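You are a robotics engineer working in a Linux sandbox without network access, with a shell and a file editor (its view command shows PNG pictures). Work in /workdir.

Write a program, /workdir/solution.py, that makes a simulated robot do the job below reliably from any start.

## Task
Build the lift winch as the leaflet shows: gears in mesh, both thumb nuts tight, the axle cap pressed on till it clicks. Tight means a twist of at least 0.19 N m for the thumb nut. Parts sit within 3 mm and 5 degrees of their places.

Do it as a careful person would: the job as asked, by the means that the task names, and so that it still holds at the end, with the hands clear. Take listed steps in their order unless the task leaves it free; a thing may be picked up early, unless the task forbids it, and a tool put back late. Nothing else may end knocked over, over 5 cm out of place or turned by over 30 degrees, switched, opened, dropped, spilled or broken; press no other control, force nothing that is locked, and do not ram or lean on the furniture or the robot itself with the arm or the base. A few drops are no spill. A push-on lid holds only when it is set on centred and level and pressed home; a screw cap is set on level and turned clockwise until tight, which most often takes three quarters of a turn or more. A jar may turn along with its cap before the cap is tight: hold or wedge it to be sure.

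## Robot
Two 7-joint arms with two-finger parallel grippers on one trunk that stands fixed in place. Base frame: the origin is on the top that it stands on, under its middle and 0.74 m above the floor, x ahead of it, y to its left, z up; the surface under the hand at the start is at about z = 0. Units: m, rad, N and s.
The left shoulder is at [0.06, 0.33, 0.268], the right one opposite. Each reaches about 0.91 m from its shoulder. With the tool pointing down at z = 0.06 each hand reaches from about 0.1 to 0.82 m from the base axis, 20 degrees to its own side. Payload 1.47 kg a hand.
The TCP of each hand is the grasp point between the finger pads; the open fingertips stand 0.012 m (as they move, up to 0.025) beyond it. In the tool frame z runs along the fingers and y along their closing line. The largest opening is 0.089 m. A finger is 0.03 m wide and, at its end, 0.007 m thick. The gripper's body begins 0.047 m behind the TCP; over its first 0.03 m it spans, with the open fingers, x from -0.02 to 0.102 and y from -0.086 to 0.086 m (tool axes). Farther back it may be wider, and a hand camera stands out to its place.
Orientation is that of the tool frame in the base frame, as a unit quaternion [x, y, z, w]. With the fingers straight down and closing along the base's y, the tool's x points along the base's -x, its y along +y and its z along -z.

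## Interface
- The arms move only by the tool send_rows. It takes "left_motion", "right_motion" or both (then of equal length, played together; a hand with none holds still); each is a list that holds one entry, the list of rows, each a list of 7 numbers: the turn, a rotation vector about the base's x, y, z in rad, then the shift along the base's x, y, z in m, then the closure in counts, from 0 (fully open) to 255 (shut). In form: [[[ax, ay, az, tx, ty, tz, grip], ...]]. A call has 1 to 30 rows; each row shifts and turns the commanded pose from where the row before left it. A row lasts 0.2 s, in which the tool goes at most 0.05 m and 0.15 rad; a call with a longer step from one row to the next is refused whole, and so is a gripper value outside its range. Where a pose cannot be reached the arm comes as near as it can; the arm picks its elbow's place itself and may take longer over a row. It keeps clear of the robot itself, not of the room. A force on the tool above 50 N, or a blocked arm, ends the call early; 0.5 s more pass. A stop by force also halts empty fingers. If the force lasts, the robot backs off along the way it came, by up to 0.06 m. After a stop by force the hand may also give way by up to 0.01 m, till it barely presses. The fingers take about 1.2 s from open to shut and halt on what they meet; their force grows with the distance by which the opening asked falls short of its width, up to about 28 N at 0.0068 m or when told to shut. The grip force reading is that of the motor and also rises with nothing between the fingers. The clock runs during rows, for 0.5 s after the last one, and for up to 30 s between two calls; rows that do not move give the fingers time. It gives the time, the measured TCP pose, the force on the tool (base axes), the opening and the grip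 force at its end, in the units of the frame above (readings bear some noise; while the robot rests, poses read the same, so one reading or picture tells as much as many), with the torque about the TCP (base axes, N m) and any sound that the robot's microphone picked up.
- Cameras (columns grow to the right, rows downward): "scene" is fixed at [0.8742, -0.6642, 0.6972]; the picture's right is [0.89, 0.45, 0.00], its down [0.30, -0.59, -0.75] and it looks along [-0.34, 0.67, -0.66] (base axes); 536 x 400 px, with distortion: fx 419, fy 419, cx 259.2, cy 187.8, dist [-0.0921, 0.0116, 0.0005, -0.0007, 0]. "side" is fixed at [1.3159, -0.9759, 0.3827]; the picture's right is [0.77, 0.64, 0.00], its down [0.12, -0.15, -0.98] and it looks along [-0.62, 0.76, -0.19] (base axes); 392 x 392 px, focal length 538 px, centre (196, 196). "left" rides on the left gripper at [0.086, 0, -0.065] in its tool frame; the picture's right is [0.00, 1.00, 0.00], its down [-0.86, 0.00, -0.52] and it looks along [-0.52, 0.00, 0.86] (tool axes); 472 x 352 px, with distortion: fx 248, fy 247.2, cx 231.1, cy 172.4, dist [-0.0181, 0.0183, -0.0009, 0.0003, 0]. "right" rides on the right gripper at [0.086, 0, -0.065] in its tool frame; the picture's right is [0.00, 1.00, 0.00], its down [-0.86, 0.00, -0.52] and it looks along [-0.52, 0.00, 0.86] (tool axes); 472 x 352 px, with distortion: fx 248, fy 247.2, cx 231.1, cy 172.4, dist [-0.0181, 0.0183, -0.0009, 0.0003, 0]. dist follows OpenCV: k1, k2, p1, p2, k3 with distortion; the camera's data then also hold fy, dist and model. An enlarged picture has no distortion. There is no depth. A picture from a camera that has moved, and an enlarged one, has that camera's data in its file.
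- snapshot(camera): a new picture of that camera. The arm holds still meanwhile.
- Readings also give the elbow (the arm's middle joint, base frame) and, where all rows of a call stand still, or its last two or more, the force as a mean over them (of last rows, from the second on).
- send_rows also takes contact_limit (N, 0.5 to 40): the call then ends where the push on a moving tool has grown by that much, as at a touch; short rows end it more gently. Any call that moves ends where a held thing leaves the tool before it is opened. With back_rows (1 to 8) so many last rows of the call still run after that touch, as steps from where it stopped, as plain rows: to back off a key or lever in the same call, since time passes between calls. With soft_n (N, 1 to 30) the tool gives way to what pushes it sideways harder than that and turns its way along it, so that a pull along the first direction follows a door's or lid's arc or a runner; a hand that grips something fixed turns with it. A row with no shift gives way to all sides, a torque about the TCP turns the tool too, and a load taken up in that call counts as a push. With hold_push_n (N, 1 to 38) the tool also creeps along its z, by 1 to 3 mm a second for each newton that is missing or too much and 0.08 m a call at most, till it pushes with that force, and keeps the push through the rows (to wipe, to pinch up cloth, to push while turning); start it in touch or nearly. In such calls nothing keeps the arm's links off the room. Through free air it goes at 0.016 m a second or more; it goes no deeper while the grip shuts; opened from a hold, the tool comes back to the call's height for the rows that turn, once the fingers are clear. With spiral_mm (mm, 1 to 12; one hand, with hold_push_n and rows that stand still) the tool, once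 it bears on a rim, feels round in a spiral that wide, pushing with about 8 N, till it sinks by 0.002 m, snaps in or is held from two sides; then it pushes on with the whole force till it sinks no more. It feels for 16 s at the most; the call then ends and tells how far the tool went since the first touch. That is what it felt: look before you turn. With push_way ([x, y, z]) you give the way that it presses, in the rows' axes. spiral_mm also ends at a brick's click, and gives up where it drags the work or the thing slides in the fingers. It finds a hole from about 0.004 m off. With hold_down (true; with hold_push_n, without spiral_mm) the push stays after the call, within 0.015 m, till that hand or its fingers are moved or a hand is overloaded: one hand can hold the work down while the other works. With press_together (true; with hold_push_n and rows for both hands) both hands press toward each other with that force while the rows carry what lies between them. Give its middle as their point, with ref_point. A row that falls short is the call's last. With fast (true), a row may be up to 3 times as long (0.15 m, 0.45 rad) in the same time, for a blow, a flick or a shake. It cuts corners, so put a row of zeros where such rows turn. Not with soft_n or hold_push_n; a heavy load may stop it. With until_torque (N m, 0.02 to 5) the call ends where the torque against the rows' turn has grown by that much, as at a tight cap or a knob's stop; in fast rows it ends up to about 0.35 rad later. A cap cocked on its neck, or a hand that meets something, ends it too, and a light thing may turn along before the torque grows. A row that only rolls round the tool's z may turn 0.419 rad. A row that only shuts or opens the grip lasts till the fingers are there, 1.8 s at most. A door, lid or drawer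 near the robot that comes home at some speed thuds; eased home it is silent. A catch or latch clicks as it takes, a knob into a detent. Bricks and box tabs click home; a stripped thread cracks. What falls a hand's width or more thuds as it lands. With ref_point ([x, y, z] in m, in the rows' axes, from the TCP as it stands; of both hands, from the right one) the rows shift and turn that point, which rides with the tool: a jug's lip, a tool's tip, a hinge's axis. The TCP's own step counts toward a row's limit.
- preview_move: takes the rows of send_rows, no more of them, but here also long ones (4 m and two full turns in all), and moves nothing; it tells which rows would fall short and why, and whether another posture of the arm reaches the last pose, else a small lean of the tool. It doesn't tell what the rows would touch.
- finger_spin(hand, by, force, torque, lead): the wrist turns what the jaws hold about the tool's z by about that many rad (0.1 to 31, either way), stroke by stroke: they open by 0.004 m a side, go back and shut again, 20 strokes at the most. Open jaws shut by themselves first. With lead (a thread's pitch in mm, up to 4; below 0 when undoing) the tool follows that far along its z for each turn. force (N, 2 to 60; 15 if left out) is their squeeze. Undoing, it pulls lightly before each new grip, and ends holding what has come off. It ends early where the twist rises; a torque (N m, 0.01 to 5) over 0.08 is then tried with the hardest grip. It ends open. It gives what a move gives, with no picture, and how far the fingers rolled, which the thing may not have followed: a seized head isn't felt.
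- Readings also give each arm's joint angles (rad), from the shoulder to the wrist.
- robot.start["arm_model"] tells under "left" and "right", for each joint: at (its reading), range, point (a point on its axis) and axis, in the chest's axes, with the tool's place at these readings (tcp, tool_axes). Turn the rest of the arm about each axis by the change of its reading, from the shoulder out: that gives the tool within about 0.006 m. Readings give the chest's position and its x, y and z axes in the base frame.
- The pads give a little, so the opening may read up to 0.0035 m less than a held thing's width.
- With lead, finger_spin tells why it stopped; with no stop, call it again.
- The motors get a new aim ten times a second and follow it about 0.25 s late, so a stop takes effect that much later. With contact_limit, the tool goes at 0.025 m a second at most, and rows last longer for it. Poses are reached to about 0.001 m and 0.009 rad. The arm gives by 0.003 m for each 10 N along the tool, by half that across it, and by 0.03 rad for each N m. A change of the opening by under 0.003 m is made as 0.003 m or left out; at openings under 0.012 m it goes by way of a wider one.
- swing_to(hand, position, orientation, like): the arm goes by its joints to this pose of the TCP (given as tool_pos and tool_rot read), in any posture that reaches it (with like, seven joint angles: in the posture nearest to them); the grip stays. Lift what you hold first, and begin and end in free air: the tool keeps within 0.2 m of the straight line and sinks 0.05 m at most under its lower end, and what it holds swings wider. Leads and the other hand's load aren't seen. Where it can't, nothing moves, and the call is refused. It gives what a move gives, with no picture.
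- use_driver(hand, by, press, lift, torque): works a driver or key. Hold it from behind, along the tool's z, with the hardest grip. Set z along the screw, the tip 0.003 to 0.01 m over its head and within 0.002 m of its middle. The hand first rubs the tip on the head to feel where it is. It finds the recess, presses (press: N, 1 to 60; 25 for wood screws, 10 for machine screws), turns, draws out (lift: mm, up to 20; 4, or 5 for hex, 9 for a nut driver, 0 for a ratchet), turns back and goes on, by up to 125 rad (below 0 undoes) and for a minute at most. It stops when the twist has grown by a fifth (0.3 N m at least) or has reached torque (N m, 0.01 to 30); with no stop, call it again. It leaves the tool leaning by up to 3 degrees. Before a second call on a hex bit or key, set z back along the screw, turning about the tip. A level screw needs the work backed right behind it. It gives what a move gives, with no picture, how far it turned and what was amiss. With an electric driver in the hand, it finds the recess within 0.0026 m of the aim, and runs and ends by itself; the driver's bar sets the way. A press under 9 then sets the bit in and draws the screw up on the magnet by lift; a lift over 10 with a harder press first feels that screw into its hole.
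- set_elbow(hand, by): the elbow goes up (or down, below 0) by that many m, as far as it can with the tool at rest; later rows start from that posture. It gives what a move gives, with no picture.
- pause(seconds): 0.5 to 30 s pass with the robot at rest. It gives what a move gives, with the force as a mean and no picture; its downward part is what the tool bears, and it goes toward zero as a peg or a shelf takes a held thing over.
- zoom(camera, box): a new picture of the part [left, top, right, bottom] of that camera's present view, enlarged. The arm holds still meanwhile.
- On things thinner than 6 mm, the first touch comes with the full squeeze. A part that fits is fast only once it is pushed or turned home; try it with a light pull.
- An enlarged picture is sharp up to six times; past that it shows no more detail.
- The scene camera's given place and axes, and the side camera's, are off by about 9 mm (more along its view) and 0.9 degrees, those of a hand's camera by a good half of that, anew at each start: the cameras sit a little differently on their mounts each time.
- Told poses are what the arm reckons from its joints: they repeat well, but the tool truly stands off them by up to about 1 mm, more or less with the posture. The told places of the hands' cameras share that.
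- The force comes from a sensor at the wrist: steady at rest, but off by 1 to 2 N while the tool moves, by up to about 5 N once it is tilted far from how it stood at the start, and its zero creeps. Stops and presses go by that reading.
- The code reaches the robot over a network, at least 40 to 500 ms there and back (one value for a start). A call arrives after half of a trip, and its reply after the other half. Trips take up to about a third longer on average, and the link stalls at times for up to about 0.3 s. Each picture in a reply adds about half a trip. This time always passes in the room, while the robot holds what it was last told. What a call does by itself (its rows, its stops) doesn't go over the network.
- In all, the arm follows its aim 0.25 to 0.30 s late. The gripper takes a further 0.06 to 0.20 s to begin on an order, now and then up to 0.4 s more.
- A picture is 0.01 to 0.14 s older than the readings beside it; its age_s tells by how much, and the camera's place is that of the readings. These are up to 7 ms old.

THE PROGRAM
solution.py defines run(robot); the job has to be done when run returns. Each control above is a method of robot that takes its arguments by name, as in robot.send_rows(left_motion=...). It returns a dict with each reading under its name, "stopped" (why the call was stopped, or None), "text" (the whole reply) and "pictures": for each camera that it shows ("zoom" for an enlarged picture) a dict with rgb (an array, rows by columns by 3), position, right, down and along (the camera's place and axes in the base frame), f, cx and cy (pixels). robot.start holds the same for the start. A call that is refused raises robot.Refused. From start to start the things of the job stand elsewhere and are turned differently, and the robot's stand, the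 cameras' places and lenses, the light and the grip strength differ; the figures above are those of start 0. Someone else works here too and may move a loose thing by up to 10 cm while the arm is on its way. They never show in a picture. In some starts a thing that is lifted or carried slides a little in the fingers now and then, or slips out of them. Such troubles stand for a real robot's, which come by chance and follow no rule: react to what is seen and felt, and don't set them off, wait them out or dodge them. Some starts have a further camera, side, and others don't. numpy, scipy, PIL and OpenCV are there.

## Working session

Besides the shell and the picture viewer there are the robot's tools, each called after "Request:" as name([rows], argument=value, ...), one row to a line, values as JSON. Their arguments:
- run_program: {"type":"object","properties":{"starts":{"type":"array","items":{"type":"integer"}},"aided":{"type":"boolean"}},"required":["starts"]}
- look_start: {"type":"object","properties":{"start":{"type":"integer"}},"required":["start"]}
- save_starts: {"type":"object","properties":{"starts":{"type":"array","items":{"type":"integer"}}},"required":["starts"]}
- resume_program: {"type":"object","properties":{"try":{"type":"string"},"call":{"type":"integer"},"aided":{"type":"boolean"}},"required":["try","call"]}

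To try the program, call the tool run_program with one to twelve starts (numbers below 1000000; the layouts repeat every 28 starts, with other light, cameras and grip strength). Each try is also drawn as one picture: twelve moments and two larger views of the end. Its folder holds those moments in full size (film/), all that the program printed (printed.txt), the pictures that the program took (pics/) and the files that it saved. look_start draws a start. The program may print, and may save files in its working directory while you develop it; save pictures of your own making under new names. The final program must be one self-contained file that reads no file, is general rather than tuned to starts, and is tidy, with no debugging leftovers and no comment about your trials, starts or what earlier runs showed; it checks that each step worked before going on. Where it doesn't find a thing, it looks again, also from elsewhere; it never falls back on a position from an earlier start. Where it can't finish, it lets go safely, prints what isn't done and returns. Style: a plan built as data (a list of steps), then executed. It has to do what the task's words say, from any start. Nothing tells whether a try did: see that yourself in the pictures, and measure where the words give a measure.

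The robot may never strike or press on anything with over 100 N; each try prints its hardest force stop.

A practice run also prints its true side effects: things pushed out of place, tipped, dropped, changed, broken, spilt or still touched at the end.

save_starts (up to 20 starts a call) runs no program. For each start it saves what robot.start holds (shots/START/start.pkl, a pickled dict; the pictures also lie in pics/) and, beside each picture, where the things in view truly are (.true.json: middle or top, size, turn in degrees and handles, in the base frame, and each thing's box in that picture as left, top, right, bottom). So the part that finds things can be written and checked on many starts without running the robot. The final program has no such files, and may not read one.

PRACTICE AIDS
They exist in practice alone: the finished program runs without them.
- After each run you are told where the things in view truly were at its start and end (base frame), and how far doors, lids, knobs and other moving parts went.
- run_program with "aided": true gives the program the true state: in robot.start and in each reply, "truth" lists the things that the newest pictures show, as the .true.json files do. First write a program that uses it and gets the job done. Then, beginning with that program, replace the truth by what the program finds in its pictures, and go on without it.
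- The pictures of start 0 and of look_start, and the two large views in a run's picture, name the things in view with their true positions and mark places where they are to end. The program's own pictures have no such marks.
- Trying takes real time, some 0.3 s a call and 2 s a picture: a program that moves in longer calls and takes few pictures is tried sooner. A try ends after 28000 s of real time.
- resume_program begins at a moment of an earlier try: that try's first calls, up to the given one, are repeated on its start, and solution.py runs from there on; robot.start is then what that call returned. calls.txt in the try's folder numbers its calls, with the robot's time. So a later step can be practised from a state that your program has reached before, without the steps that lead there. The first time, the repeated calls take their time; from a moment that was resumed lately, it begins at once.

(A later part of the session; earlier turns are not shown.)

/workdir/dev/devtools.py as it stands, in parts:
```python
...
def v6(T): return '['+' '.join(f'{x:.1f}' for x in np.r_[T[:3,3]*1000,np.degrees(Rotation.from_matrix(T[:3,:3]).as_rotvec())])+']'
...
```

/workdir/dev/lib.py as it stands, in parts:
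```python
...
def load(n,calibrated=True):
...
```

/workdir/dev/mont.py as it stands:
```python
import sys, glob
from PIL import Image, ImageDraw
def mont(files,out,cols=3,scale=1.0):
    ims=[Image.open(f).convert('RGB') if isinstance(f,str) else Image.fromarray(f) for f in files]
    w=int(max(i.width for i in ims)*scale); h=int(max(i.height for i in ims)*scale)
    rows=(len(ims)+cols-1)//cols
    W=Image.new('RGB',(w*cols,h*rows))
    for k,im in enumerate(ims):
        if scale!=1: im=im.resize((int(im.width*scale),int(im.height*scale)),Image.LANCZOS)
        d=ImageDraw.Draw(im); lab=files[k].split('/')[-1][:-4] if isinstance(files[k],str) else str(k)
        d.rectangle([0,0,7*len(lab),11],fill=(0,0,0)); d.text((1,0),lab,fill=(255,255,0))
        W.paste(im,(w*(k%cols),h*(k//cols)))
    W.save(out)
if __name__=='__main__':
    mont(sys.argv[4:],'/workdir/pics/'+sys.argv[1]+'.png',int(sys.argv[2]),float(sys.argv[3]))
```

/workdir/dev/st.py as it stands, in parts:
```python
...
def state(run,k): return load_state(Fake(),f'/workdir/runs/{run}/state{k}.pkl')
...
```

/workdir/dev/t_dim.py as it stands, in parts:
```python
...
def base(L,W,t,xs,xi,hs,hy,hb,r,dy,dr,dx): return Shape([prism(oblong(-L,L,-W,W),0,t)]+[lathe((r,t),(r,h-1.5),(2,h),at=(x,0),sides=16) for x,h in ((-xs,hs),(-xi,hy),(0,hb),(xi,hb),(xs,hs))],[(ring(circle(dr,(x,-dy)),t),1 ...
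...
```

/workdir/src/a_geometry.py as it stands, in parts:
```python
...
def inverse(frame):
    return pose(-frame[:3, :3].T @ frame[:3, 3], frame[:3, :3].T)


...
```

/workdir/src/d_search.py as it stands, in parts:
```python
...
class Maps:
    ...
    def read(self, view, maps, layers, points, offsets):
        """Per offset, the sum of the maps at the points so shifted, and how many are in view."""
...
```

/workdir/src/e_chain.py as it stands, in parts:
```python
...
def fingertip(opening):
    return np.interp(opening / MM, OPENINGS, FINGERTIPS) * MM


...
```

```bash
cd /workdir && cat src/h_grasps.py && cat src/b_parts.py && cat dev/final.py dev/build.py dev/st.py dev/lib.py dev/run_dev.py dev/devtools.py
```

```text
# --------------------------------------------------------------------------------------
# Choosing how to take a part
# --------------------------------------------------------------------------------------

APPROACH_PLAY, RELEASE_PLAY = 11 * MM, 7 * MM  # how much wider than the part the fingers open


@dataclass(eq=False)
class Grasp:
    """A way for the pads to lie on a part; it may be turned about the z of axis."""
    axis: np.ndarray
    tool: np.ndarray  # in the frame axis
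    width: float
    turns: tuple
    cost: float

    def at(self, degrees):
        """The tool's pose in the part's frame."""
        return self.axis @ turn("z", degrees) @ self.tool


def pad_contact(tool, width, low, high):
    """The length of the band from low to high that lies well within the pads."""
    heights = np.arange(low + 0.25, high, 0.5) * MM
    tip, lengths = fingertip(width), []
    for aside in (-3 * MM, 3 * MM):
        x, _, z = apply(inverse(tool), np.c_[np.full_like(heights, aside), 0 * heights, heights]).T
        lengths.append(0.5 * np.sum((np.abs(x) < PAD_HALF_WIDTH - 0.5 * MM) & (z < tip) & (z > tip - PAD_LENGTH)))
    return min(lengths)


@functools.cache
def grasps(kind, pitch):
    """The grasps across the bore, with the tool pitched by so many degrees from it."""
    found = []
    turns = (0,) if kind.flats else tuple(range(0, 360, 15))
    beyond = 12 * abs(np.sin(np.radians(pitch)))
    for rank, (width, low, high) in enumerate(kind.bands):
        stride = 4 if high - low > 15 else 1.25
        asides = range(-12, 13, 2) if pitch else (0,) if kind.flats else (0, 4, -4, 7.5, -7.5, 11, -11)
        depths = np.arange(low + 1 - beyond, high + beyond, stride)
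        for place, aside, depth in itertools.product(kind.flats or (0,), asides, depths):
            tool = shift(aside * MM, 0, depth * MM) @ DOWN @ turn("y", pitch) @ shift(z=-fingertip(width * MM))
            contact = pad_contact(tool, width * MM, low, high)
            cost = rank + abs(aside) / 8 + 3 * abs(1 - contact / min(high - low, 22)) + abs(place) / 15
            for side in (0, 180) if kind.flats else (0,):
                grasp = Grasp(shift(place * MM) @ turn("z", side), tool, width * MM, turns, cost)
                if contact >= 4 and kind.shape.bulk.gap(gripper((width + 3) * MM), grasp.at(0), 2 * MM) > MM:
                    found.append(grasp)
    return found


@functools.cache
def end_grasps(kind):
    """The grasps by the two ends."""
    axis = shift(z=kind.height / 2 * MM) @ turn("y", 90) if kind.flats else np.eye(4)
    low, high = np.sort(apply(inverse(axis), kind.shape.corners)[:, 2])[[0, -1]]
    if high - low + APPROACH_PLAY > OPENINGS[-1] * MM:
        return []
    found, around = [], tuple(range(0, 360, 15))
    for side, aside, past in itertools.product((90, -90), (0, 6, -6, 11, -11), (3, 5, 8)):
        tool = shift(z=(low + high) / 2) @ turn("x", side) @ shift(aside * MM, 0, past * MM - fingertip(high - low))
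        for turns in zip(around) if kind.flats else [around]:
            found.append(Grasp(axis, tool, high - low, turns, 1 + abs(aside) / 8 + (8 - past) / 4))
    return found


def landings(kind, hold, width):
    """(cost, tool pose) for setting a part that is so held down at the origin, best first.

    The more upright the better; tilted by less than its foot allows, it settles by itself.
    """
    corners, hand = kind.shape.bulk.corners, gripper(width).corners
    foot = np.abs(corners[corners[:, 2] < 2.5 * MM, 1]).max()
    tipping = np.degrees(np.arctan2(foot, kind.shape.core[:, 2].mean()))
    upright = wrap(np.degrees(np.arctan2(hold[0, 2], -hold[2, 2])), 180)
    found = []
    for pitch in (np.clip(upright, -65, 65), *range(-65, 66, 5)):
        tool = DOWN @ turn("y", pitch)
        frame = tool @ hold
        bottom, tilt = apply(frame, corners)[:, 2].min(), kind.tilt(frame)
        fall = max(0, bottom + 2 * MM - apply(tool, hand)[:, 2].min())
        topples, falls_back = ramp(tilt / tipping, 0.45, 1), ramp(tilt + tipping, 150, 180)
        cost = (pitch / 50) ** 2 + fall / (3 * MM) + tilt / 12 + 6 * topples + 12 * falls_back
        found.append((cost, pose((*-apply(frame, kind.shape.middle)[:2], fall - bottom)) @ tool))
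    return sorted(found, key=lambda entry: entry[0])


@functools.cache
def handling_grasps(kind):
    """(cost, grasp) for all grasps, where the cost tells how well the part can be set down."""
    every = [grasp for pitch in range(-165, 181, 15) for grasp in grasps(kind, pitch)] + end_grasps(kind)
    return [(0.6 * grasp.cost + landings(kind, inverse(grasp.at(grasp.turns[0])), grasp.width)[0][0], grasp)
            for grasp in every]


def stance_cost(arm, tool, width, play, part, sweep=()):
    """What speaks against having the hand at this pose; infinite if it cannot be there.

    sweep are further poses that the hand has to be free to take.
    """
    room, way = 3 * MM, way_out(tool)
    above = [pose(way * rise) @ tool for rise in (0, 12 * MM, 35 * MM, max(0.03, 0.155 - tool[2, 3]) / way[2])]
    stances = [(tool, width), *((each, width) for each in sweep), *((each, width + play) for each in above)]
    for frame, opening in stances:
        room = arm.world.room(gripper(opening), frame, [part], room)
        if room < 0:
            return np.inf
    postures = arm.postures(above[-1], tool)
    roll = max((np.linalg.norm(rotation_between(tool, each)) for each in sweep), default=0)
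    if not postures or 2.9 - abs(postures[0][1][6]) < roll:
        return np.inf
    return postures[0][0] + 1.5 * (1 - room / (3 * MM))


@dataclass
class Transfer:
    """How a part is to be taken, and the pose that it is to be brought to, if one is chosen."""
    cost: float
    arm: Arm
    grasp: Grasp
    pick: np.ndarray  # the tool's pose
    goal: np.ndarray = None


def cheapest(options, extra_cost, bound=np.inf):
    """The (cost, option) with the least sum of its listed cost and its extra cost, under bound."""
    best = bound, None
    for cost, option in sorted(options, key=lambda entry: entry[0]):
        if cost > best[0] - 0.25:
            break
        cost += extra_cost(option, best[0] - cost)
        if cost < best[0]:
            best = cost, option
    return best


def best_stance(arm, part, frame, grasp, play, bound, sweep=()):
    """The best (cost, tool pose) for the grasp on the part at the frame.

    sweep are the turns (degrees) about the bore that the hand has to be free to make.
    """
    def extra_cost(tool, _):
        turned = [frame @ turn("z", degrees) @ inverse(frame) @ tool for degrees in sweep]
        return stance_cost(arm, tool, grasp.width, play, part, turned)

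    up = (frame @ grasp.axis)[2, :3]
    level = heading(up) if len(grasp.turns) > 1 and abs(up[2]) < 0.99 else 0
    tools = [frame @ grasp.at(level + degrees) for degrees in grasp.turns]
    options = [((slant(tool) / 40) ** 2 + 4 * tool[2, 1] ** 2, tool) for tool in tools if slant(tool) < 68]
    return cheapest(options, extra_cost, bound)


def plan_transfer(arm, part, goal, sweep):
    """The best way for the arm to bring the part to the goal, holding it along its bore; or None."""
    ends = {}

    def both_ends(grasp, bound):
        picking, pick = best_stance(arm, part, part.frame, grasp, APPROACH_PLAY, bound)
        if pick is None:
            return np.inf
        placing, place = best_stance(arm, part, goal, grasp, RELEASE_PLAY, bound - picking, sweep)
        ends[grasp] = pick, place
        return np.inf if place is None else picking + placing

    cost, grasp = cheapest([(grasp.cost, grasp) for grasp in grasps(part.kind, 0)], both_ends)
    if grasp is None:
        return None
    pick, place = ends[grasp]
    return Transfer(cost, arm, grasp, pick, place @ inverse(pick) @ part.frame)


def plan_handling(arm, part):
    """The best way for the arm to take the part so as to set it down upright; or None."""
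    picks = {}

    def picking(grasp, bound):
        cost, picks[grasp] = best_stance(arm, part, part.frame, grasp, APPROACH_PLAY, bound)
        return np.inf if picks[grasp] is None else cost

    cost, grasp = cheapest(handling_grasps(part.kind), picking)
    return None if grasp is None else Transfer(cost, arm, grasp, picks[grasp])


def plan_landing(arm):
    """The tool pose at which to set the held part down on a clear spot of the board; or None."""
    world, part = arm.world, arm.part
    yard = Shape([cylinder(part.shape.radius / MM + 12, 3, 20, 12)])
    spots = [spot for spot in world.clear_spots if world.room(yard, pose(spot)) > 0] or world.clear_spots
    options = [(cost + 0.3 * rank, pose(spot) @ turn("z", yaw) @ tool)
               for cost, tool in landings(part.kind, arm.hold, arm.width)[:5]
               for rank, spot in enumerate(spots) for yaw in range(0, 360, 30)]

    def extra_cost(tool, _):
        if world.room(part.shape, tool @ arm.hold, [world.board]) < 0:
            return np.inf
        return stance_cost(arm, tool, arm.width, RELEASE_PLAY, part)

    return cheapest(options, extra_cost)[1]


# --------------------------------------------------------------------------------------
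# The kit, in mm. Each part's frame has z along its bore and its origin under that bore.
# --------------------------------------------------------------------------------------

PINS = {"front stud": (-85, 86.4), "yellow": (-36.5, 98), "blue": (0, 72.4),
        "red": (36.5, 72.4), "back stud": (85, 86.4)}  # place along the base, height of the tip
BOARD_TOP = 12 * MM


def bores(radius, low, high, x=0):
    return [(ring(circle(radius, (x, 0)), low), -1), (ring(circle(radius, (x, 0)), high), 1)]


def cylinder(radius, low, high, sides=24):
    return lathe((radius, low), (radius, high), sides=sides)


def tube(radius, height):
    return Shape([cylinder(radius, 0, height)], bores(3.4, 0, height))


def rising_face(half_width, depth):
    """The leaflet's sheet, which leans back from its foot at x = 0."""
    slab = prism(oblong(-4, 0, -half_width, half_width), 0, depth)
    return apply(shift(z=4 * MM) @ turn("y", -35), slab)


BASE = Shape([prism(oblong(-104.2, 104.2, -44.5, 44.5), 0.8, 14)]
             + [lathe((3, 14), (3, top - 1.6), (2, top), at=(x, 0), sides=16) for x, top in PINS.values()],
             [(ring(circle(5.1, (x, -36), 16), 14.2), 1) for x in (-36.5, 0, 36.5)], spacing=4)
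BOARD = Shape([prism(oblong(-150, 150, -330, 330), 0, 12)], spacing=10)
LEAFLET = Shape([rising_face(210, 310)], spacing=10,
                hulls=[np.array([ring(oblong(-195, 0, -210, 210), 0), ring(oblong(-182, -180, -210, 210), 254)])])
TUB_RIM, TUB_LOAD = 86, 150  # heights of the wash tub beside the board, and of what lies in it


@dataclass(eq=False)
class Kind:
    shape: Shape
    colour: str
    height: float  # of its bore
    bands: tuple  # where the pads can take it: (width, from height, to height)
    count: int = 1
    reversible: bool = False  # fits either way up
    period: float = 0  # the turn about its bore after which it looks the same; 0 if round
    flats: tuple = ()  # if it is taken by two flat sides: the places along x to take it at

    def tilt(self, frame):
        degrees = angle_between(frame[:3, 2], UP)
        return min(degrees, 180 - degrees) if self.reversible else degrees

    def likelihood(self, frame):
        return 1 - self.tilt(frame) / 1800

    def right_way_up(self, frame):
        if self.reversible and frame[2, 2] < 0:
            return frame @ shift(z=self.height * MM) @ turn("x", 180)
        return frame


KIT = {
    "double gear": Kind(
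        Shape([cylinder(21.5, 0, 10, 48), cylinder(9.5, 10, 22)], bores(3.25, 0, 22),
              [cylinder(25.8, 0.5, 9), cylinder(13.8, 10, 21)]),
        "blue", 22, ((27.6, 12, 20), (51.6, 1, 9))),
    "drum gear": Kind(
        Shape([cylinder(21.5, 0, 10, 48), prism(square(11.8), 10, 18)], bores(3.3, 0, 18),
              [cylinder(25.8, 0.5, 9)]),
        "red", 18, ((51.6, 1, 9),), period=90),
    "drive pinion": Kind(
        Shape([cylinder(9.5, 0, 10), cylinder(7, 10, 61), prism(square(9.6), 61, 73)], bores(3.3, 0, 73),
              [cylinder(13.8, 0.5, 9)]),
        "gold", 73, ((14, 12, 61),), period=90),
    "string drum": Kind(
        Shape([cylinder(20, 0, 9, 32), cylinder(16.3, 9, 24), cylinder(20, 24, 28, 32)],
              [bores(3.5, 0, 28)[1], (ring(square(12.8), 0), -1)]),
        "wood", 28, ((40, 0, 28),)),
    "winch crank": Kind(
        Shape([prism(oblong(-10, 32.8, -9.8, 9.8), 0, 12),
               lathe((5.4, 12), (5.4, 32.5), (4, 34), at=(27, 0), sides=16)],
              [(ring(square(10.5), 0), -1), (ring(square(10.5), 12), 1)]),
        "black", 12, ((19.6, 0, 12),), period=360, flats=(4, 12, 20)),
    "top plate": Kind(
        Shape([prism(oblong(-100, 100, -15, 15), 0, 8)],
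              [mark for name, (x, _) in PINS.items()
               for mark in bores(7.6 if name == "yellow" else 3.55, 0, 8, x)], spacing=4),
        "white", 8, ((30, 0, 8),), reversible=True, period=360, flats=(0, 20, -20, 40, -40)),
    "black pillar": Kind(tube(9, 51), "black", 51, ((18, 0, 51),), count=2, reversible=True),
    "thumb nut": Kind(
        Shape([cylinder(12.3, 2, 11), cylinder(7, 0, 2)], bores(3.3, 0, 11)),
        "gold", 11, ((24.6, 2, 11),), count=2),
    "white spacer": Kind(tube(7, 28), "white", 28, ((14, 0, 28),), reversible=True),
    "brass collar": Kind(tube(8, 12), "gold", 12, ((16, 0, 12),), reversible=True),
    "axle cap": Kind(
        Shape([lathe((8, 0), (8, 12), (4.8, 14.5))], [bores(3, 0, 0)[0], (ring(circle(4.8), 14.5), 1)]),
        "red", 14.5, ((16, 0, 12),)),
}
import glob,re
src=''.join(open(f).read() for f in sorted(glob.glob('/workdir/src/*.py')))
lines=[l for l in src.split('\n') if not re.match(r'\s*(if [^:]*: )?log\(',l)]
out='\n'.join(lines)
assert not re.search(r'(?<![.\w])log\(',out)
compile(out,'solution.py','exec')
open('/workdir/solution.py','w').write(out)
print(len(lines),'lines; longest',max(map(len,lines)))
import glob,sys
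src=''.join(open(f).read() for f in sorted(glob.glob('/workdir/src/*.py')))
tail=open('/workdir/dev/devtools.py').read()+open('/workdir/dev/'+sys.argv[1]).read()
for a in sys.argv[2:]: tail+='\n'+a+'\n'
compile(src+tail,'solution.py','exec')
open('/workdir/solution.py','w').write(src+tail)
from lib import *
_l=log
exec(open('/workdir/dev/devtools.py').read()); log=_l
import time,sys
class Fake:
    Refused=Exception; start=None
def state(run,k): return load_state(Fake(),f'/workdir/runs/{run}/state{k}.pkl')
def dbg(run,n):
    D=pickle.load(open(f'/workdir/runs/{run}/dbg/{n:03d}.pkl','rb')); out=[]
    for d in D['views']:
        v=View.__new__(View); v.camera=Camera(); v.blinds=[(Volume(p),f) for p,f in d['blinds']]; v.f=d['f']; v.centre=d['centre']
        v.rgb=cv2.imdecode(d['rgb'],1); v.told=d['pose']; v.size=np.array(v.rgb.shape[1::-1]); v.cache={}; out.append(v)
    D['views']=out; return D
import glob as _g
for _f in sorted(_g.glob('/workdir/src/*.py')):
    exec(compile(open(_f).read(),_f,'exec'))
import pickle
def log(*a,**k): pass
np.set_printoptions(precision=4,suppress=True,linewidth=160)
from mont import mont
def overlay(view,items,up=2,crop=None):
    im=cv2.resize(view.rgb,None,fx=up,fy=up,interpolation=cv2.INTER_CUBIC)
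    for k,it in enumerate(items):
        shape,frame=it[:2]
        _,px,_=seen_edges(shape,frame,view,it[2] if len(it)>2 else ())
        for p in (px+0.5)*up-0.5: cv2.circle(im,(int(p[0]*16),int(p[1]*16)),16,[(0,255,0),(255,0,255),(0,255,255)][k%3],-1,cv2.LINE_AA,4)
    return im
def vec6(T): return np.r_[T[:3,3]*1000,np.degrees(Rotation.from_matrix(T[:3,:3]).as_rotvec())]
def tune(build,params,groups,names=None,rounds=3,span=(2.0,0.8,0.3),reach=(1.5,.7,.5),camera=None,leeway=(20,30)):
    """groups: list of [frame, views]; scans each parameter for the best edge support"""
    def score(sh,tol):
        t=[]
        for g in groups:
            for v in g[1]:
                m=Matches(sh,g[0],v,tol*2.5*MM,())
                if len(m.points): t.append(m.errors(g[0],max(tol*MM*m.scale,.8))[1])
        return np.concatenate(t).mean()
    for r in range(rounds):
        for g in groups: g[0],s=fit(build(**params),g[0],g[1],reach,camera=camera,leeway=leeway)
        for k in names or params:
            xs=params[k]+np.linspace(-1,1,9)*span[r]
            ss=np.array([score(build(**{**params,k:x}),max(span[r]/3,.2)) for x in xs])
            i=ss.argmax(); w=np.maximum(ss-(ss.max()-0.3*(ss.max()-ss.min())),0)+1e-12*(np.arange(9)==4)
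            params[k]=float((xs*w).sum()/w.sum())
        print({k:round(v,2) for k,v in params.items()},round(s,3),flush=True)
    return params
TT=pickle.load(open('/workdir/truth.pkl','rb'))
def truth(n,name): return [t for t in TT[n] if t['name']==name]
def logdir(n): return f'/workdir/runs/{"008" if n==6 else "009"}_start{n}'
SETS=[0,2,3,4,5,6,8,9,10,11,12,13]
def load(n,calibrated=True):
    import os
    L=pickle.load(open(logdir(n)+'/log.pkl','rb'))
    cams={h:Camera() for h in('left','right')}
    P=[l for l in L if l['tag']=='pano']
    pan=[View(stitch([l['pic'] for l in P[i:i+6]]),cams[P[i]['cam']]) for i in range(0,len(P),6)]
    cal={h:[View(l['pic'],cams[h]) for l in L if l['tag']=='cal' and l['cam']==h] for h in cams}
    f=f'/workdir/dev/cal{n}.pkl'
    if calibrated:
        c=pickle.load(open(f,'rb'))
        for h in cams: cams[h].correction=c[h]
    return cams,pan,cal
def pic(run,k,cam=None):
    import json,glob
    f=glob.glob(f'/workdir/runs/{run}/pics/{k:03d}_*.png')[0]
    d=json.load(open(f[:-4]+'.json')); d['rgb']=cv2.imread(f)[...,::-1].copy()
    return d
RESUME=None; LAST=99; SKIP=()
def run(robot):
    robot=Counted(robot)
    if RESUME:
        job=load_state(robot,f'/workdir/runs/{RESUME[0]}/state{RESUME[1]}.pkl'); first=RESUME[1]
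    else:
        _START[0]=dict(robot.start); job=Job(robot); first=0
    _JOB[0]=job
    for k,step in enumerate(PLAN):
        if k<first or k>LAST or k in SKIP: continue
        save_state(job,f'state{k}.pkl'); log('=====',k,step)
        if not job.carry_out(step): print('Not done from',k,step); break
    else: print('done')
    save_state(job,'state99.pkl')
    job.withdraw()
    import resource
    print('real',round(_tm.time()-_T0),'MB',resource.getrusage(0).ru_maxrss//1000)
# dev-only helpers, appended to the sources by build.py
import pickle as _pk, time as _tm, os as _os
np.set_printoptions(precision=2,suppress=True,linewidth=200)
_N=[0]; _JOB=[None]; _T0=_tm.time()
def v6(T): return '['+' '.join(f'{x:.1f}' for x in np.r_[T[:3,3]*1000,np.degrees(Rotation.from_matrix(T[:3,:3]).as_rotvec())])+']'
def _overlay(view,items):
    im=view.rgb.copy()
    for k,it in enumerate(items):
        if it[1] is None: continue
        _,px,_=seen_edges(it[0],it[1],view,it[2] if len(it)>2 else ())
        for p in px: cv2.circle(im,(int(p[0]*16),int(p[1]*16)),12,[(0,255,0),(255,0,255),(0,255,255)][k%3],-1,cv2.LINE_AA,4)
    return im
def log(*a,views=(),items=()):
    out=[]
    for x in a:
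        if isinstance(x,np.ndarray) and x.shape==(4,4): out.append(v6(x))
        elif isinstance(x,(float,np.floating)): out.append(f'{x:.4g}')
        else: out.append(str(x).replace('\n',' | '))
    if views:
        _os.makedirs('dbg',exist_ok=True); _N[0]+=1
        for k,v in enumerate(views): cv2.imwrite(f'dbg/{_N[0]:03d}_{k}_{str(a[0]).replace(" ","_")}.jpg',_overlay(v,items)[...,::-1],[1,88])
        out.append(f'#{_N[0]}')
        _pk.dump(dict(a=[x for x in a if isinstance(x,(str,float,np.ndarray))],items=[it[1] for it in items],views=[dict(rgb=cv2.imencode('.jpg',v.rgb,[1,97])[1],f=v.f,centre=v.centre,pose=v.pose,blinds=[(b.pieces,f) for b,f in v.blinds]) for v in views],
            arms=[(m.tool,m.opening,m.hold,m.part and m.part.name) for m in _JOB[0].arms] if _JOB[0] else None),open(f'dbg/{_N[0]:03d}.pkl','wb'))
    j=_JOB[0]
    with open('log.txt','a') as f: print(f'{j.readings["time"]:.0f}s c{_CALLS[0]}' if j else '',*out,file=f)
_CALLS=[0]
class Counted:
    def __init__(s,r): s._r=r; s.start=r.start; s.Refused=r.Refused
    def __getattr__(s,k):
        f=getattr(s._r,k)
        def g(**kw):
            _CALLS[0]+=1
            return f(**kw)
        return g
def seed_truth(job,truth):
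    w=job.world; used=[]
    for t in truth:
        F=pose(t['centre'])@turn('z',t['yaw'])
        if t['name']=='winch leaflet': w.leaflet.frame=pose((*t['centre'][:2],0))@turn('z',t['yaw']-90)@shift(x=.0965)
        elif t['name']=='winch project board': w.board.frame=pose((*t['centre'][:2],0))@turn('z',t['yaw']-90)
        elif t['name']=='winch base': w.base.frame=F@shift(z=-.049)
        else:
            p=[p for p in w.parts if p.name==t['name'] and p not in used][0]; used.append(p)
            p.frame=F@pose(-p.shape.bulk.middle)
    w.tub.frame=np.eye(4); w.tub.shape=Shape([prism(oblong(0,327,-650,-420),0,86)],spacing=50)
def save_state(job,name):
    w=job.world
    _pk.dump(dict(things=[(t.frame,t.seat) for t in [w.base,w.board,w.leaflet,w.tub,*w.parts]],tub=w.tub.shape and w.tub.shape.pieces,spots=w.clear_spots,
        arms=[(a.camera.correction,a.mount,a.counts,a.aim,a.width) for a in job.arms],calls=_CALLS[0],start=_START[0],readings={k:v for k,v in job.readings.items() if k!='pictures'}),open(name,'wb'))
_START=[None]
def load_state(robot,name):
    S=_pk.load(open(name,'rb')); _START[0]=S['start']; _CALLS[0]=S['calls']
    now=robot.start; robot.start=S['start']
    job=Job(robot); job.readings.update(S['readings']); w=job.world
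    for t,(f,s) in zip([w.base,w.board,w.leaflet,w.tub,*w.parts],S['things']): t.frame,t.seat=f,s
    w.tub.shape=S['tub'] and Shape(S['tub'],spacing=50); w.clear_spots=S['spots']
    for a,(c,m,n,aim,wd) in zip(job.arms,S['arms']): a.camera.correction,a.mount,a.counts,a.aim,a.width=c,m,n,aim,wd
    return job
```

```bash
cd /workdir && ls runs/033_start12 | head -40; grep -n -A40 "===== 18" runs/033_start12/log.txt | cut -c1-260; sed -n '522,545p' runs/033_start12/calls.txt | cut -c1-420
```

```text
calls.txt
dbg
film
film.png
log.txt
pics
printed.txt
solution.py
state0.pkl
state1.pkl
state10.pkl
state11.pkl
state12.pkl
state13.pkl
state14.pkl
state15.pkl
state16.pkl
state17.pkl
state18.pkl
state19.pkl
state2.pkl
state3.pkl
state4.pkl
state5.pkl
state6.pkl
state7.pkl
state8.pkl
state9.pkl
state99.pkl
240:1006s c498 ===== 18 fit: axle cap (yellow)
241-1013s c504 candidates [(1, np.float32(0.63)), (179, np.float32(0.54)), (1, np.float32(0.64)), (179, np.float32(0.55))]
242-1013s c504 inspected axle cap left 0.6363 [692.8 43.8 -0.3 -0.0 -0.0 6.6] [694.0 42.2 -1.0 -1.9 -2.1 0.7] #95
243-1013s c504 plan axle cap left 2.384 0.016 [4.0 0.0 29.0 0.0 180.0 0.0] [696.8 44.2 28.7 -10.3 179.7 -0.0] [498.8 -148.0 101.9 0.0 0.0 -118.3]
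244-1022s c508 last look 0.4719 [0.1 -0.1 0.0 -0.0 -0.0 -0.0] #96
245-1027s c511 gripped axle cap 0.0156 0.016 [-0.4 0.4 -0.4 -0.1 -0.3 0.0] [-0.1  0.   0.3]
246-1037s c517 in hand 0.5449 [0.1 0.0 -0.4 -0.0 0.2 0.0] 0.5803 [1.3 0.1 -1.8 0.0 -0.2 0.0] #97
247-1037s c518 base 0.594 [-0.2 0.2 0.2 -0.0 -0.0 0.0] #98
248-1040s c521 touch [0.1 0.0 0.0 -0.0 0.0 -0.0] [-0.0 -0.1 -0.2 -0.0 0.3 -0.4] 89.79 [-0.2 -0.6  0.4]
249-1042s c522 lowered 0 6 [-36.6 0.3 89.4 -0.2 0.3 59.6] [-0.2  0.   1. ]
250-1042s c522 reached True [-36.6 0.3 89.4 -0.2 0.3 59.6]
251-1043s c525 base 0.6142 [-0.4 0.4 0.2 -0.0 -0.0 -0.1] #99
252-1043s c526 gauged axle cap 0.5539 [-36.5 -0.2 89.0 0.0 0.0 57.4] #100
253-1043s c526 ===== 19 press: axle cap (yellow)
254-1052s c531 base 0.6274 [1.2 -0.5 0.3 0.0 0.0 -0.0] #101
255-1054s c533 on cap [-0.5 0.4 -0.6 -0.1 -0.0 0.3] [-0.2  0.   0.6]
256-1058s c534 pressed 15 [-0.4 -0.3 -0.0 0.4 0.0 0.3] [-6.   5.1 15.6]
257-1062s c535 HEARD snap send_rows
258-1062s c535 pressed 28 [-0.5 -0.9 1.1 0.7 -0.0 0.3] [-7.2  7.1 28.3]
259-1065s c537 HEARD pop send_rows
260-1065s c538 base 0.6981 [-0.2 0.2 0.0 0.0 0.0 0.1] #102
261-1065s c539 gauged axle cap 0.552 [-36.3 -0.4 88.7 -0.0 -0.0 1.1] #103
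262-1068s c540 HEARD snap swing_to
522 1041.5 s send_rows
523 1042.5 s send_rows
524 1043.3 s send_rows
525 1043.3 s zoom
526 1043.4 s zoom
527 1044.7 s send_rows
528 1047.6 s swing_to
529 1050.5 s swing_to
530 1051.5 s swing_to
531 1051.6 s zoom
532 1052.8 s send_rows
533 1054.5 s send_rows
534 1058.1 s send_rows
535 1061.8 s send_rows
536 1062.6 s send_rows
537 1064.6 s send_rows
538 1064.6 s zoom
539 1064.7 s zoom
540 1067.5 s swing_to
```

```bash
cd /workdir && for r in 030_start0 030_start5 030_start6 033_start10 033_start11 033_start13 033_start1; do echo $r; grep -A14 "===== 19" runs/$r/log.txt | cut -c1-200; done; cat dev/ed.py dev/lg dev/t_lean.py dev/t_plan.py
```

```text
030_start0
1069s c492 ===== 19 press: axle cap (yellow)
1079s c496 base 0.6496 [-0.9 -0.8 -0.1 0.0 0.0 -0.0] #92
1083s c498 on cap [-0.3 -0.3 -1.7 -0.0 0.1 -0.1] [0.3 0.3 0.7]
1087s c499 HEARD snap send_rows
1087s c499 pressed 15 [0.5 -0.8 -0.5 0.1 0.1 -0.2] [-6.6 -1.9 14.8]
1090s c502 base 0.6263 [0.0 0.1 -0.2 0.0 0.0 -0.0] #93
1090s c503 gauged axle cap 0.5075 [-36.6 0.1 88.7 0.0 0.0 -0.3] #94
030_start5
954s c464 ===== 19 press: axle cap (yellow)
961s c468 base 0.6593 [-0.3 -0.5 0.2 0.0 0.0 0.2] #92
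965s c470 on cap [-0.7 0.5 -1.5 -0.1 -0.0 0.2] [0.2 0.9 3.3]
969s c471 HEARD snap send_rows
969s c471 pressed 15 [-0.7 1.2 -0.0 -0.1 -0.0 0.3] [-3.5 -3.1 14.7]
971s c474 base 0.6251 [-0.6 0.1 0.1 0.0 0.0 0.1] #93
971s c475 gauged axle cap 0.5196 [-36.5 -0.1 88.2 0.0 -0.1 -1.8] #94
030_start6
1260s c552 ===== 19 press: axle cap (yellow)
1269s c556 base 0.6582 [0.6 -0.4 -0.6 0.0 0.0 -0.2] #107
1274s c558 on cap [0.0 0.1 -1.4 -0.1 0.1 0.2] [-0.2  0.2  1. ]
1278s c559 pressed 15 [0.8 -0.6 -1.0 -0.0 0.2 0.2] [-5.6 -3.4 15.1]
1282s c560 HEARD snap send_rows
1282s c560 pressed 28 [1.0 -0.9 0.1 0.2 0.3 0.1] [-9.6 -4.5 28.6]
1284s c563 base 0.7139 [-0.0 0.3 -0.2 0.0 0.0 -0.0] #108
1284s c564 gauged axle cap 0.5361 [-36.3 0.1 88.5 -0.0 0.0 -0.2] #109
033_start10
1807s c989 ===== 19 press: axle cap (yellow)
1812s c992 base 0.7177 [-0.1 0.1 0.1 0.0 0.0 0.0] #110
1816s c994 on cap [0.2 0.3 -2.2 -0.3 0.3 -0.4] [ 0.2  0.1 -0.3]
1820s c995 pressed 15 [1.0 -0.6 -1.8 -0.2 0.4 -0.3] [-5.  -4.1 15.3]
1824s c996 HEARD snap send_rows
1824s c996 pressed 28 [1.0 -0.9 -0.8 0.1 0.5 -0.3] [-7.7 -4.6 27.6]
1827s c999 base 0.7106 [0.3 -0.1 -0.2 -0.0 0.0 -0.1] #111
1827s c1000 gauged axle cap 0.5899 [-36.4 -0.1 88.7 0.0 -0.0 -0.5] #112
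033_start11
1134s c533 ===== 19 press: axle cap (yellow)
1138s c537 base 0.697 [0.1 -0.2 0.1 0.0 -0.0 0.0] #96
1142s c539 on cap [0.1 0.3 -0.9 0.1 -0.0 0.1] [ 0.6  1.  -0.1]
1146s c540 HEARD snap send_rows
1146s c540 pressed 15 [0.5 1.3 0.6 -0.2 -0.1 -0.0] [-5.2  5.2 15.8]
1149s c543 base 0.7074 [-0.2 -0.1 -0.1 0.0 -0.0 -0.0] #97
1149s c544 gauged axle cap 0.5747 [-36.5 -0.1 88.1 0.0 -0.0 0.1] #98
033_start13
1119s c524 ===== 19 press: axle cap (yellow)
1128s c529 base 0.613 [0.8 1.0 -0.1 -0.0 0.0 -0.1] #95
1133s c531 on cap [0.7 0.4 -1.9 -0.0 -0.0 -0.2] [0.3 0.  0.8]
1136s c532 pressed 15 [1.3 1.3 -0.9 -0.0 -0.0 -0.2] [-5.3 -3.2 14.9]
1140s c533 HEARD snap send_rows
1140s c533 pressed 28 [1.3 1.8 0.0 -0.3 0.3 -0.2] [-8.  -5.3 28.7]
1143s c536 base 0.5965 [-0.1 0.1 0.1 -0.0 0.0 -0.0] #96
1143s c537 gauged axle cap 0.6198 [-36.4 -0.1 88.3 0.0 -0.0 1.7] #97
033_start1
1128s c606 ===== 19 press: axle cap (yellow)
1132s c609 base 0.7132 [-0.4 -0.1 -0.2 -0.0 -0.0 0.0] #100
1135s c611 on cap [-0.3 0.2 -1.1 0.1 -0.0 0.1] [-0.2 -0.2 -0.3]
1139s c612 pressed 15 [0.3 0.7 -0.5 0.2 0.0 0.1] [-7.6 -4.6 15.9]
1142s c613 HEARD snap send_rows
1142s c613 pressed 28 [0.4 1.3 0.5 -0.2 0.5 0.1] [-8.5 -4.  27.1]
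1144s c616 base 0.7209 [0.2 -0.3 -0.3 -0.0 -0.0 0.0] #101
1144s c617 gauged axle cap 0.5379 [-36.4 0.0 88.3 0.0 -0.0 -1.0] #102
def sub(f,a,b):
    f='/workdir/src/'+f; s=open(f).read(); assert s.count(a)==1,(f,a,s.count(a)); open(f,'w').write(s.replace(a,b))
def between(f,a,b,new):
    f='/workdir/src/'+f; s=open(f).read(); i=s.index(a); j=s.index(b,i) if b else len(s); open(f,'w').write(s[:i]+new+s[j:])
#!/bin/bash
sed 's/-0\.0\([] ]\)/0\1/g; s/\([[ ]\)0\.0\([] ]\)/\10\2/g; s/\([[ ]\)0\.0\([] ]\)/\10\2/g' /workdir/runs/$1/log.txt | cut -c1-${2:-220}
exec(open('/workdir/dev/st.py').read())
import glob,re
for f in glob.glob('/workdir/runs/033_*/log.txt'):
    run=f.split('/')[-2]; n=int(run.split('start')[1])
    for l in open(f):
        if 'LEANT' in l:
            q=np.array(re.search(r'\[([^\]]*)\]',l).group(1).split(),float)
            j=state(run,4 if int(l.split('s')[0])<300 else 18); w=j.world; a=j.arms[0]
            t=truth(n,'winch leaflet')[0]; T=pose((*t['centre'][:2],0))@turn('z',t['yaw']-90)@shift(x=.0965)
            c,r=a.chain.balls(q),a.chain.radii
            print(run,l[:12],q[:4],l[-8:-3],v6(inverse(T)@w.leaflet.frame),(LEAFLET.bulk.distance(apply(inverse(w.leaflet.frame),c))-r)[:8]*1000)
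print(a.chain.points,a.chain.at)
from lib import *
_l=log
exec(open('devtools.py').read()); log=_l
import time,sys
class Fake:
    Refused=Exception
    def __init__(s,start): s.start=start
def mk(n):
    job=Job(Fake(pickle.load(open(f'/workdir/shots/{n}/start.pkl','rb')))); seed_truth(job,TT[n]); return job
if __name__=='__main__':
  for n in map(int,sys.argv[1:]):
    job=mk(n); w=job.world; msg=''; t0=time.time()
    for step in PLAN[4:]:
        if step.action=='fit':
            part=[p for p in w.loose() if p.name==step.subject][0]
            lv=w.level(part.middle[None])[0]
            if part.name!='top plate': part.frame[2,3]=w.level(apply(part.frame,part.shape.corners)).max()
            sweep = step.wiggle + (45, 22, -22, -45) * bool(step.square_of)
            T=[plan_transfer(a,part,w.base.frame@step.place,sweep) for a in job.arms]
            if not any(T):
                H=[plan_handling(a,part) for a in job.arms]; msg+='[H '+'/'.join(f'{t.cost:.1f}' if t else '-' for t in H)+']'
                part.frame=pose((.56,.0,.012)) if part.name!='top plate' else part.frame
                T=[plan_transfer(a,part,w.base.frame@step.place,sweep) for a in job.arms]
            msg+=step.subject.split()[-1][:4]+' '+'/'.join(f'{t.cost:.1f}' if t else '-' for t in T)+'; '
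            job.book(part,step,step.place)
        else:
            part=job.fitted_at(step)
            if step.action=='tighten':
                g=min([g for g in grasps(part.kind,0) if abs(g.tool[0,3])<1e-4],key=lambda g:g.cost); sw=(60,30,-30,-60)
            else: g=Grasp(np.eye(4),shift(z=.0145)@DOWN@shift(z=-fingertip(0)),0,tuple(range(0,360,15)),0); sw=()
            msg+=step.action[:2]+' '+'/'.join(f'{best_stance(a,part,w.base.frame@step.place,g,APPROACH_PLAY,np.inf,sw)[0]:.1f}' for a in job.arms)+'; '
            job.book(part,step,step.place)
    print(n,f'{time.time()-t0:.0f}s',msg,flush=True)
```

```bash
cd /workdir && ls runs/033_start12/film runs/033_start12/dbg | tail -40; ls runs/033_start12/pics | tail -6; python dev/mont.py a 3 1.3 runs/033_start12/dbg/093_0*.jpg runs/033_start12/dbg/094_0*.jpg runs/033_start12/dbg/100_0*.jpg runs/033_start12/dbg/101_0*.jpg runs/033_start12/dbg/102_0*.jpg runs/033_start12/dbg/103_0*.jpg; grep -A22 "===== 17" runs/033_start12/log.txt | cut -c1-200
```

```text
091_0_in_hand.jpg
092.pkl
092_0_base.jpg
093.pkl
093_0_base.jpg
094.pkl
094_0_gauged.jpg
095.pkl
095_0_inspected.jpg
095_1_inspected.jpg
096.pkl
096_0_last_look.jpg
097.pkl
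097_0_in_hand.jpg
098.pkl
098_0_base.jpg
099.pkl
099_0_base.jpg
100.pkl
100_0_gauged.jpg
101.pkl
101_0_base.jpg
102.pkl
102_0_base.jpg
103.pkl
103_0_gauged.jpg

runs/033_start12/film:
00_0s.png
01_30s.png
02_55s.png
03_108s.png
04_166s.png
05_211s.png
06_295s.png
07_369s.png
08_510s.png
09_833s.png
10_945s.png
11_1067s.png
582_zoom.json
582_zoom.png
589_zoom.json
589_zoom.png
590_zoom.json
590_zoom.png
900s c448 ===== 17 fit: winch crank (yellow)
909s c453 turn read 0.5761 [-37.1 0.2 12.8 0.0 -0.0 -135.9] #85
914s c457 candidates [(21, np.float32(0.65)), (166, np.float32(0.25)), (21, np.float32(0.65)), (21, np.float32(0.65))]
914s c457 inspected winch crank right 0.651 [692.4 -132.5 4.4 26.9 8.6 141.8] [691.1 -132.8 3.2 29.3 8.5 142.2] #86
914s c457 plan winch crank right 3.685 0.0196 [-4.7 0.0 32.1 0.0 150.0 0.0] [685.6 -118.0 41.6 48.1 163.4 -23.1] None
951s c461 last look 0.5427 [-0.0 -0.2 0.1 0.0 -0.0 0.0] #87
956s c464 gripped winch crank 0.0199 0.0196 [-0.5 0.9 -0.4 -0.1 0.3 -0.1] [ 0.  -0.7 -0.4]
960s c467 in hand 0.5669 [-0.4 0.1 0.0 0.0 -0.3 0.0] 0.5641 [-0.4 0.1 0.0 0.0 -0.3 0.0] #88
960s c467 landing [498.2 38.0 46.8 0.0 155.0 0.0] [520.5 38.1 12.8 7.3 -0.0 179.8]
968s c469 landed [0.2 -0.6 0.6 -0.3 -0.2 -0.2] [-0.7 -0.5 -0.4]
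979s c476 candidates [(0, np.float32(0.68)), (169, np.float32(0.1)), (0, np.float32(0.68)), (17, np.float32(0.28))]
979s c476 inspected winch crank left 0.6798 [519.5 38.6 12.6 -0.0 0.0 -179.9] [520.8 37.7 12.3 -7.1 0.3 -179.6] #89
979s c476 plan winch crank left 1.663 0.0196 [-0.0 0.0 29.0 0.0 180.0 0.0] [515.5 38.6 41.6 -180.0 -0.2 0.0] [498.9 -149.0 87.4 -0.0 -0.0 135.8]
986s c480 last look 0.6489 [-0.2 0.4 -0.0 0.0 -0.0 -0.0] #90
991s c483 gripped winch crank 0.0199 0.0196 [0.6 0.2 -0.2 0.3 0.0 0.4] [0.  0.2 0.4]
996s c488 in hand 0.6046 [-0.8 -0.3 -0.0 -0.0 0.6 0.9] 0.6072 [-0.7 -0.3 -0.2 -0.1 1.0 0.9] #91
996s c489 base 0.5779 [-0.3 -0.7 -0.5 0.0 0.0 -0.1] #92
1000s c492 touch [0.0 0.0 -0.0 0.0 0.0 0.0] [0.1 0.4 1.7 -0.0 0.1 0.3] 76.72 [-0.2 -0.2  0.3]
1001s c493 lowered 0 6 [-36.3 0.4 75.3 0.0 0.1 -45.5] [-0.7  0.6  0.9]
1003s c494 reached True [-36.5 0.2 75.3 -0.0 0.2 -90.2]
1006s c497 base 0.678 [0.4 -0.3 -0.1 0.0 0.0 0.1] #93
1006s c498 gauged winch crank 0.3131 [-36.8 0.3 76.4 0.0 -0.0 -89.6] #94
1006s c498 ===== 18 fit: axle cap (yellow)
```

View /workdir/pics/a.png

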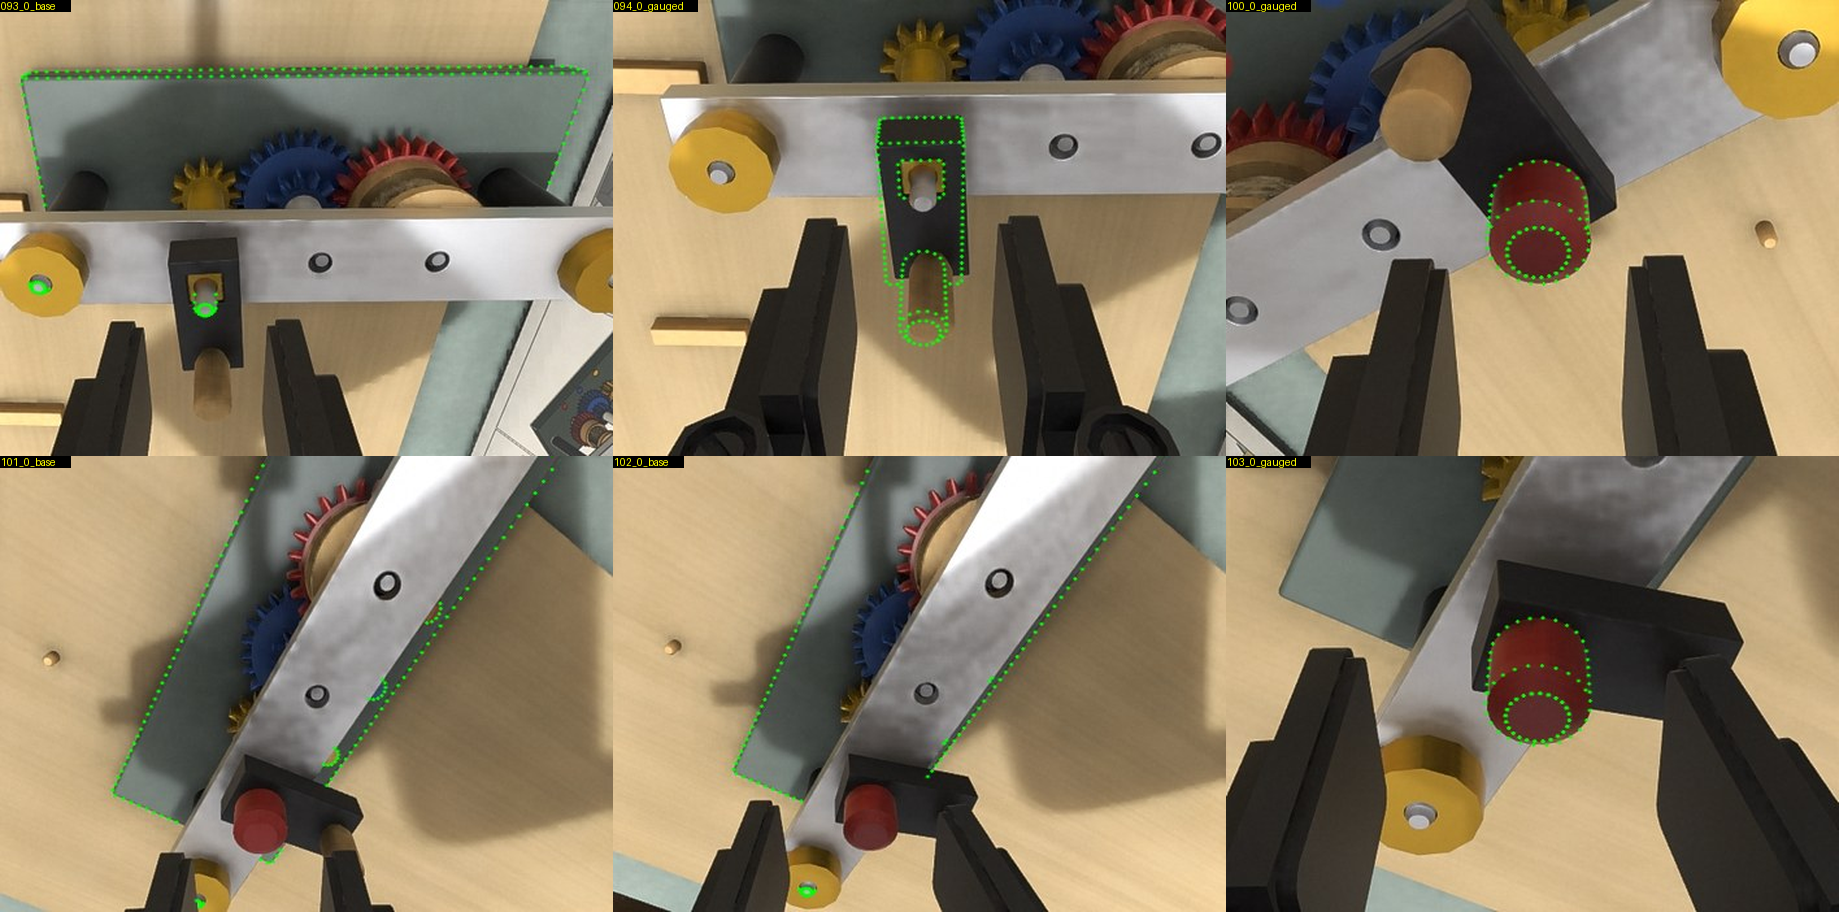

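```bash
cd /workdir/dev && export OMP_NUM_THREADS=1 OPENBLAS_NUM_THREADS=1 && cat > tmp.py <<'EOF'
exec(open('/workdir/dev/st.py').read())
for run,ns in (('033_start12',(101,102)),('033_start13',(95,96)),('033_start11',(96,97)),('033_start1',(100,101))):
    j=state(run,19)
    for n in ns:
        D=pickle.load(open(f'/workdir/runs/{run}/dbg/{n:03d}.pkl','rb'))
        for t,o,h,p in D['arms']:
            T=inverse(j.world.base.frame)@t
            if abs(T[0,3])<.1 and abs(T[1,3])<.05: print(run,n,v6(T),o,'tip over base',(T[2,3]-fingertip(0.02))*1000, 'abs',t[2,3]-fingertip(0))
EOF
python tmp.py
```

```text
033_start12 101 [-36.5 0.4 154.5 173.7 46.8 0.2] 0.0296 tip over base 128.99401753419247 abs 0.142
033_start12 102 [-35.1 -0.3 126.8 -173.3 -46.1 0.3] 0.0503 tip over base 101.29421211516478 abs 0.11430000000000001
033_start13 95 [-36.4 0.6 155.1 -127.2 127.2 0.4] 0.03 tip over base 129.601451726724 abs 0.1425
033_start13 96 [-34.9 2.2 126.1 126.9 -127.5 -0.0] 0.05 tip over base 100.6059048820531 abs 0.11349999999999999
033_start11 96 [-36.4 0.0 154.5 -142.7 109.4 0.0] 0.03 tip over base 129.03984368632095 abs 0.1415
033_start11 97 [-36.8 -0.4 132.5 142.7 -109.4 -0.3] 0.0496 tip over base 107.03978003870479 abs 0.1195
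033_start1 100 [-36.4 0.0 154.1 178.4 -23.7 -0.2] 0.0295 tip over base 128.64427601621858 abs 0.1419
033_start1 101 [-38.2 1.3 127.8 -178.2 23.5 -0.2] 0.0497 tip over base 102.34210220424228 abs 0.11560000000000001
```

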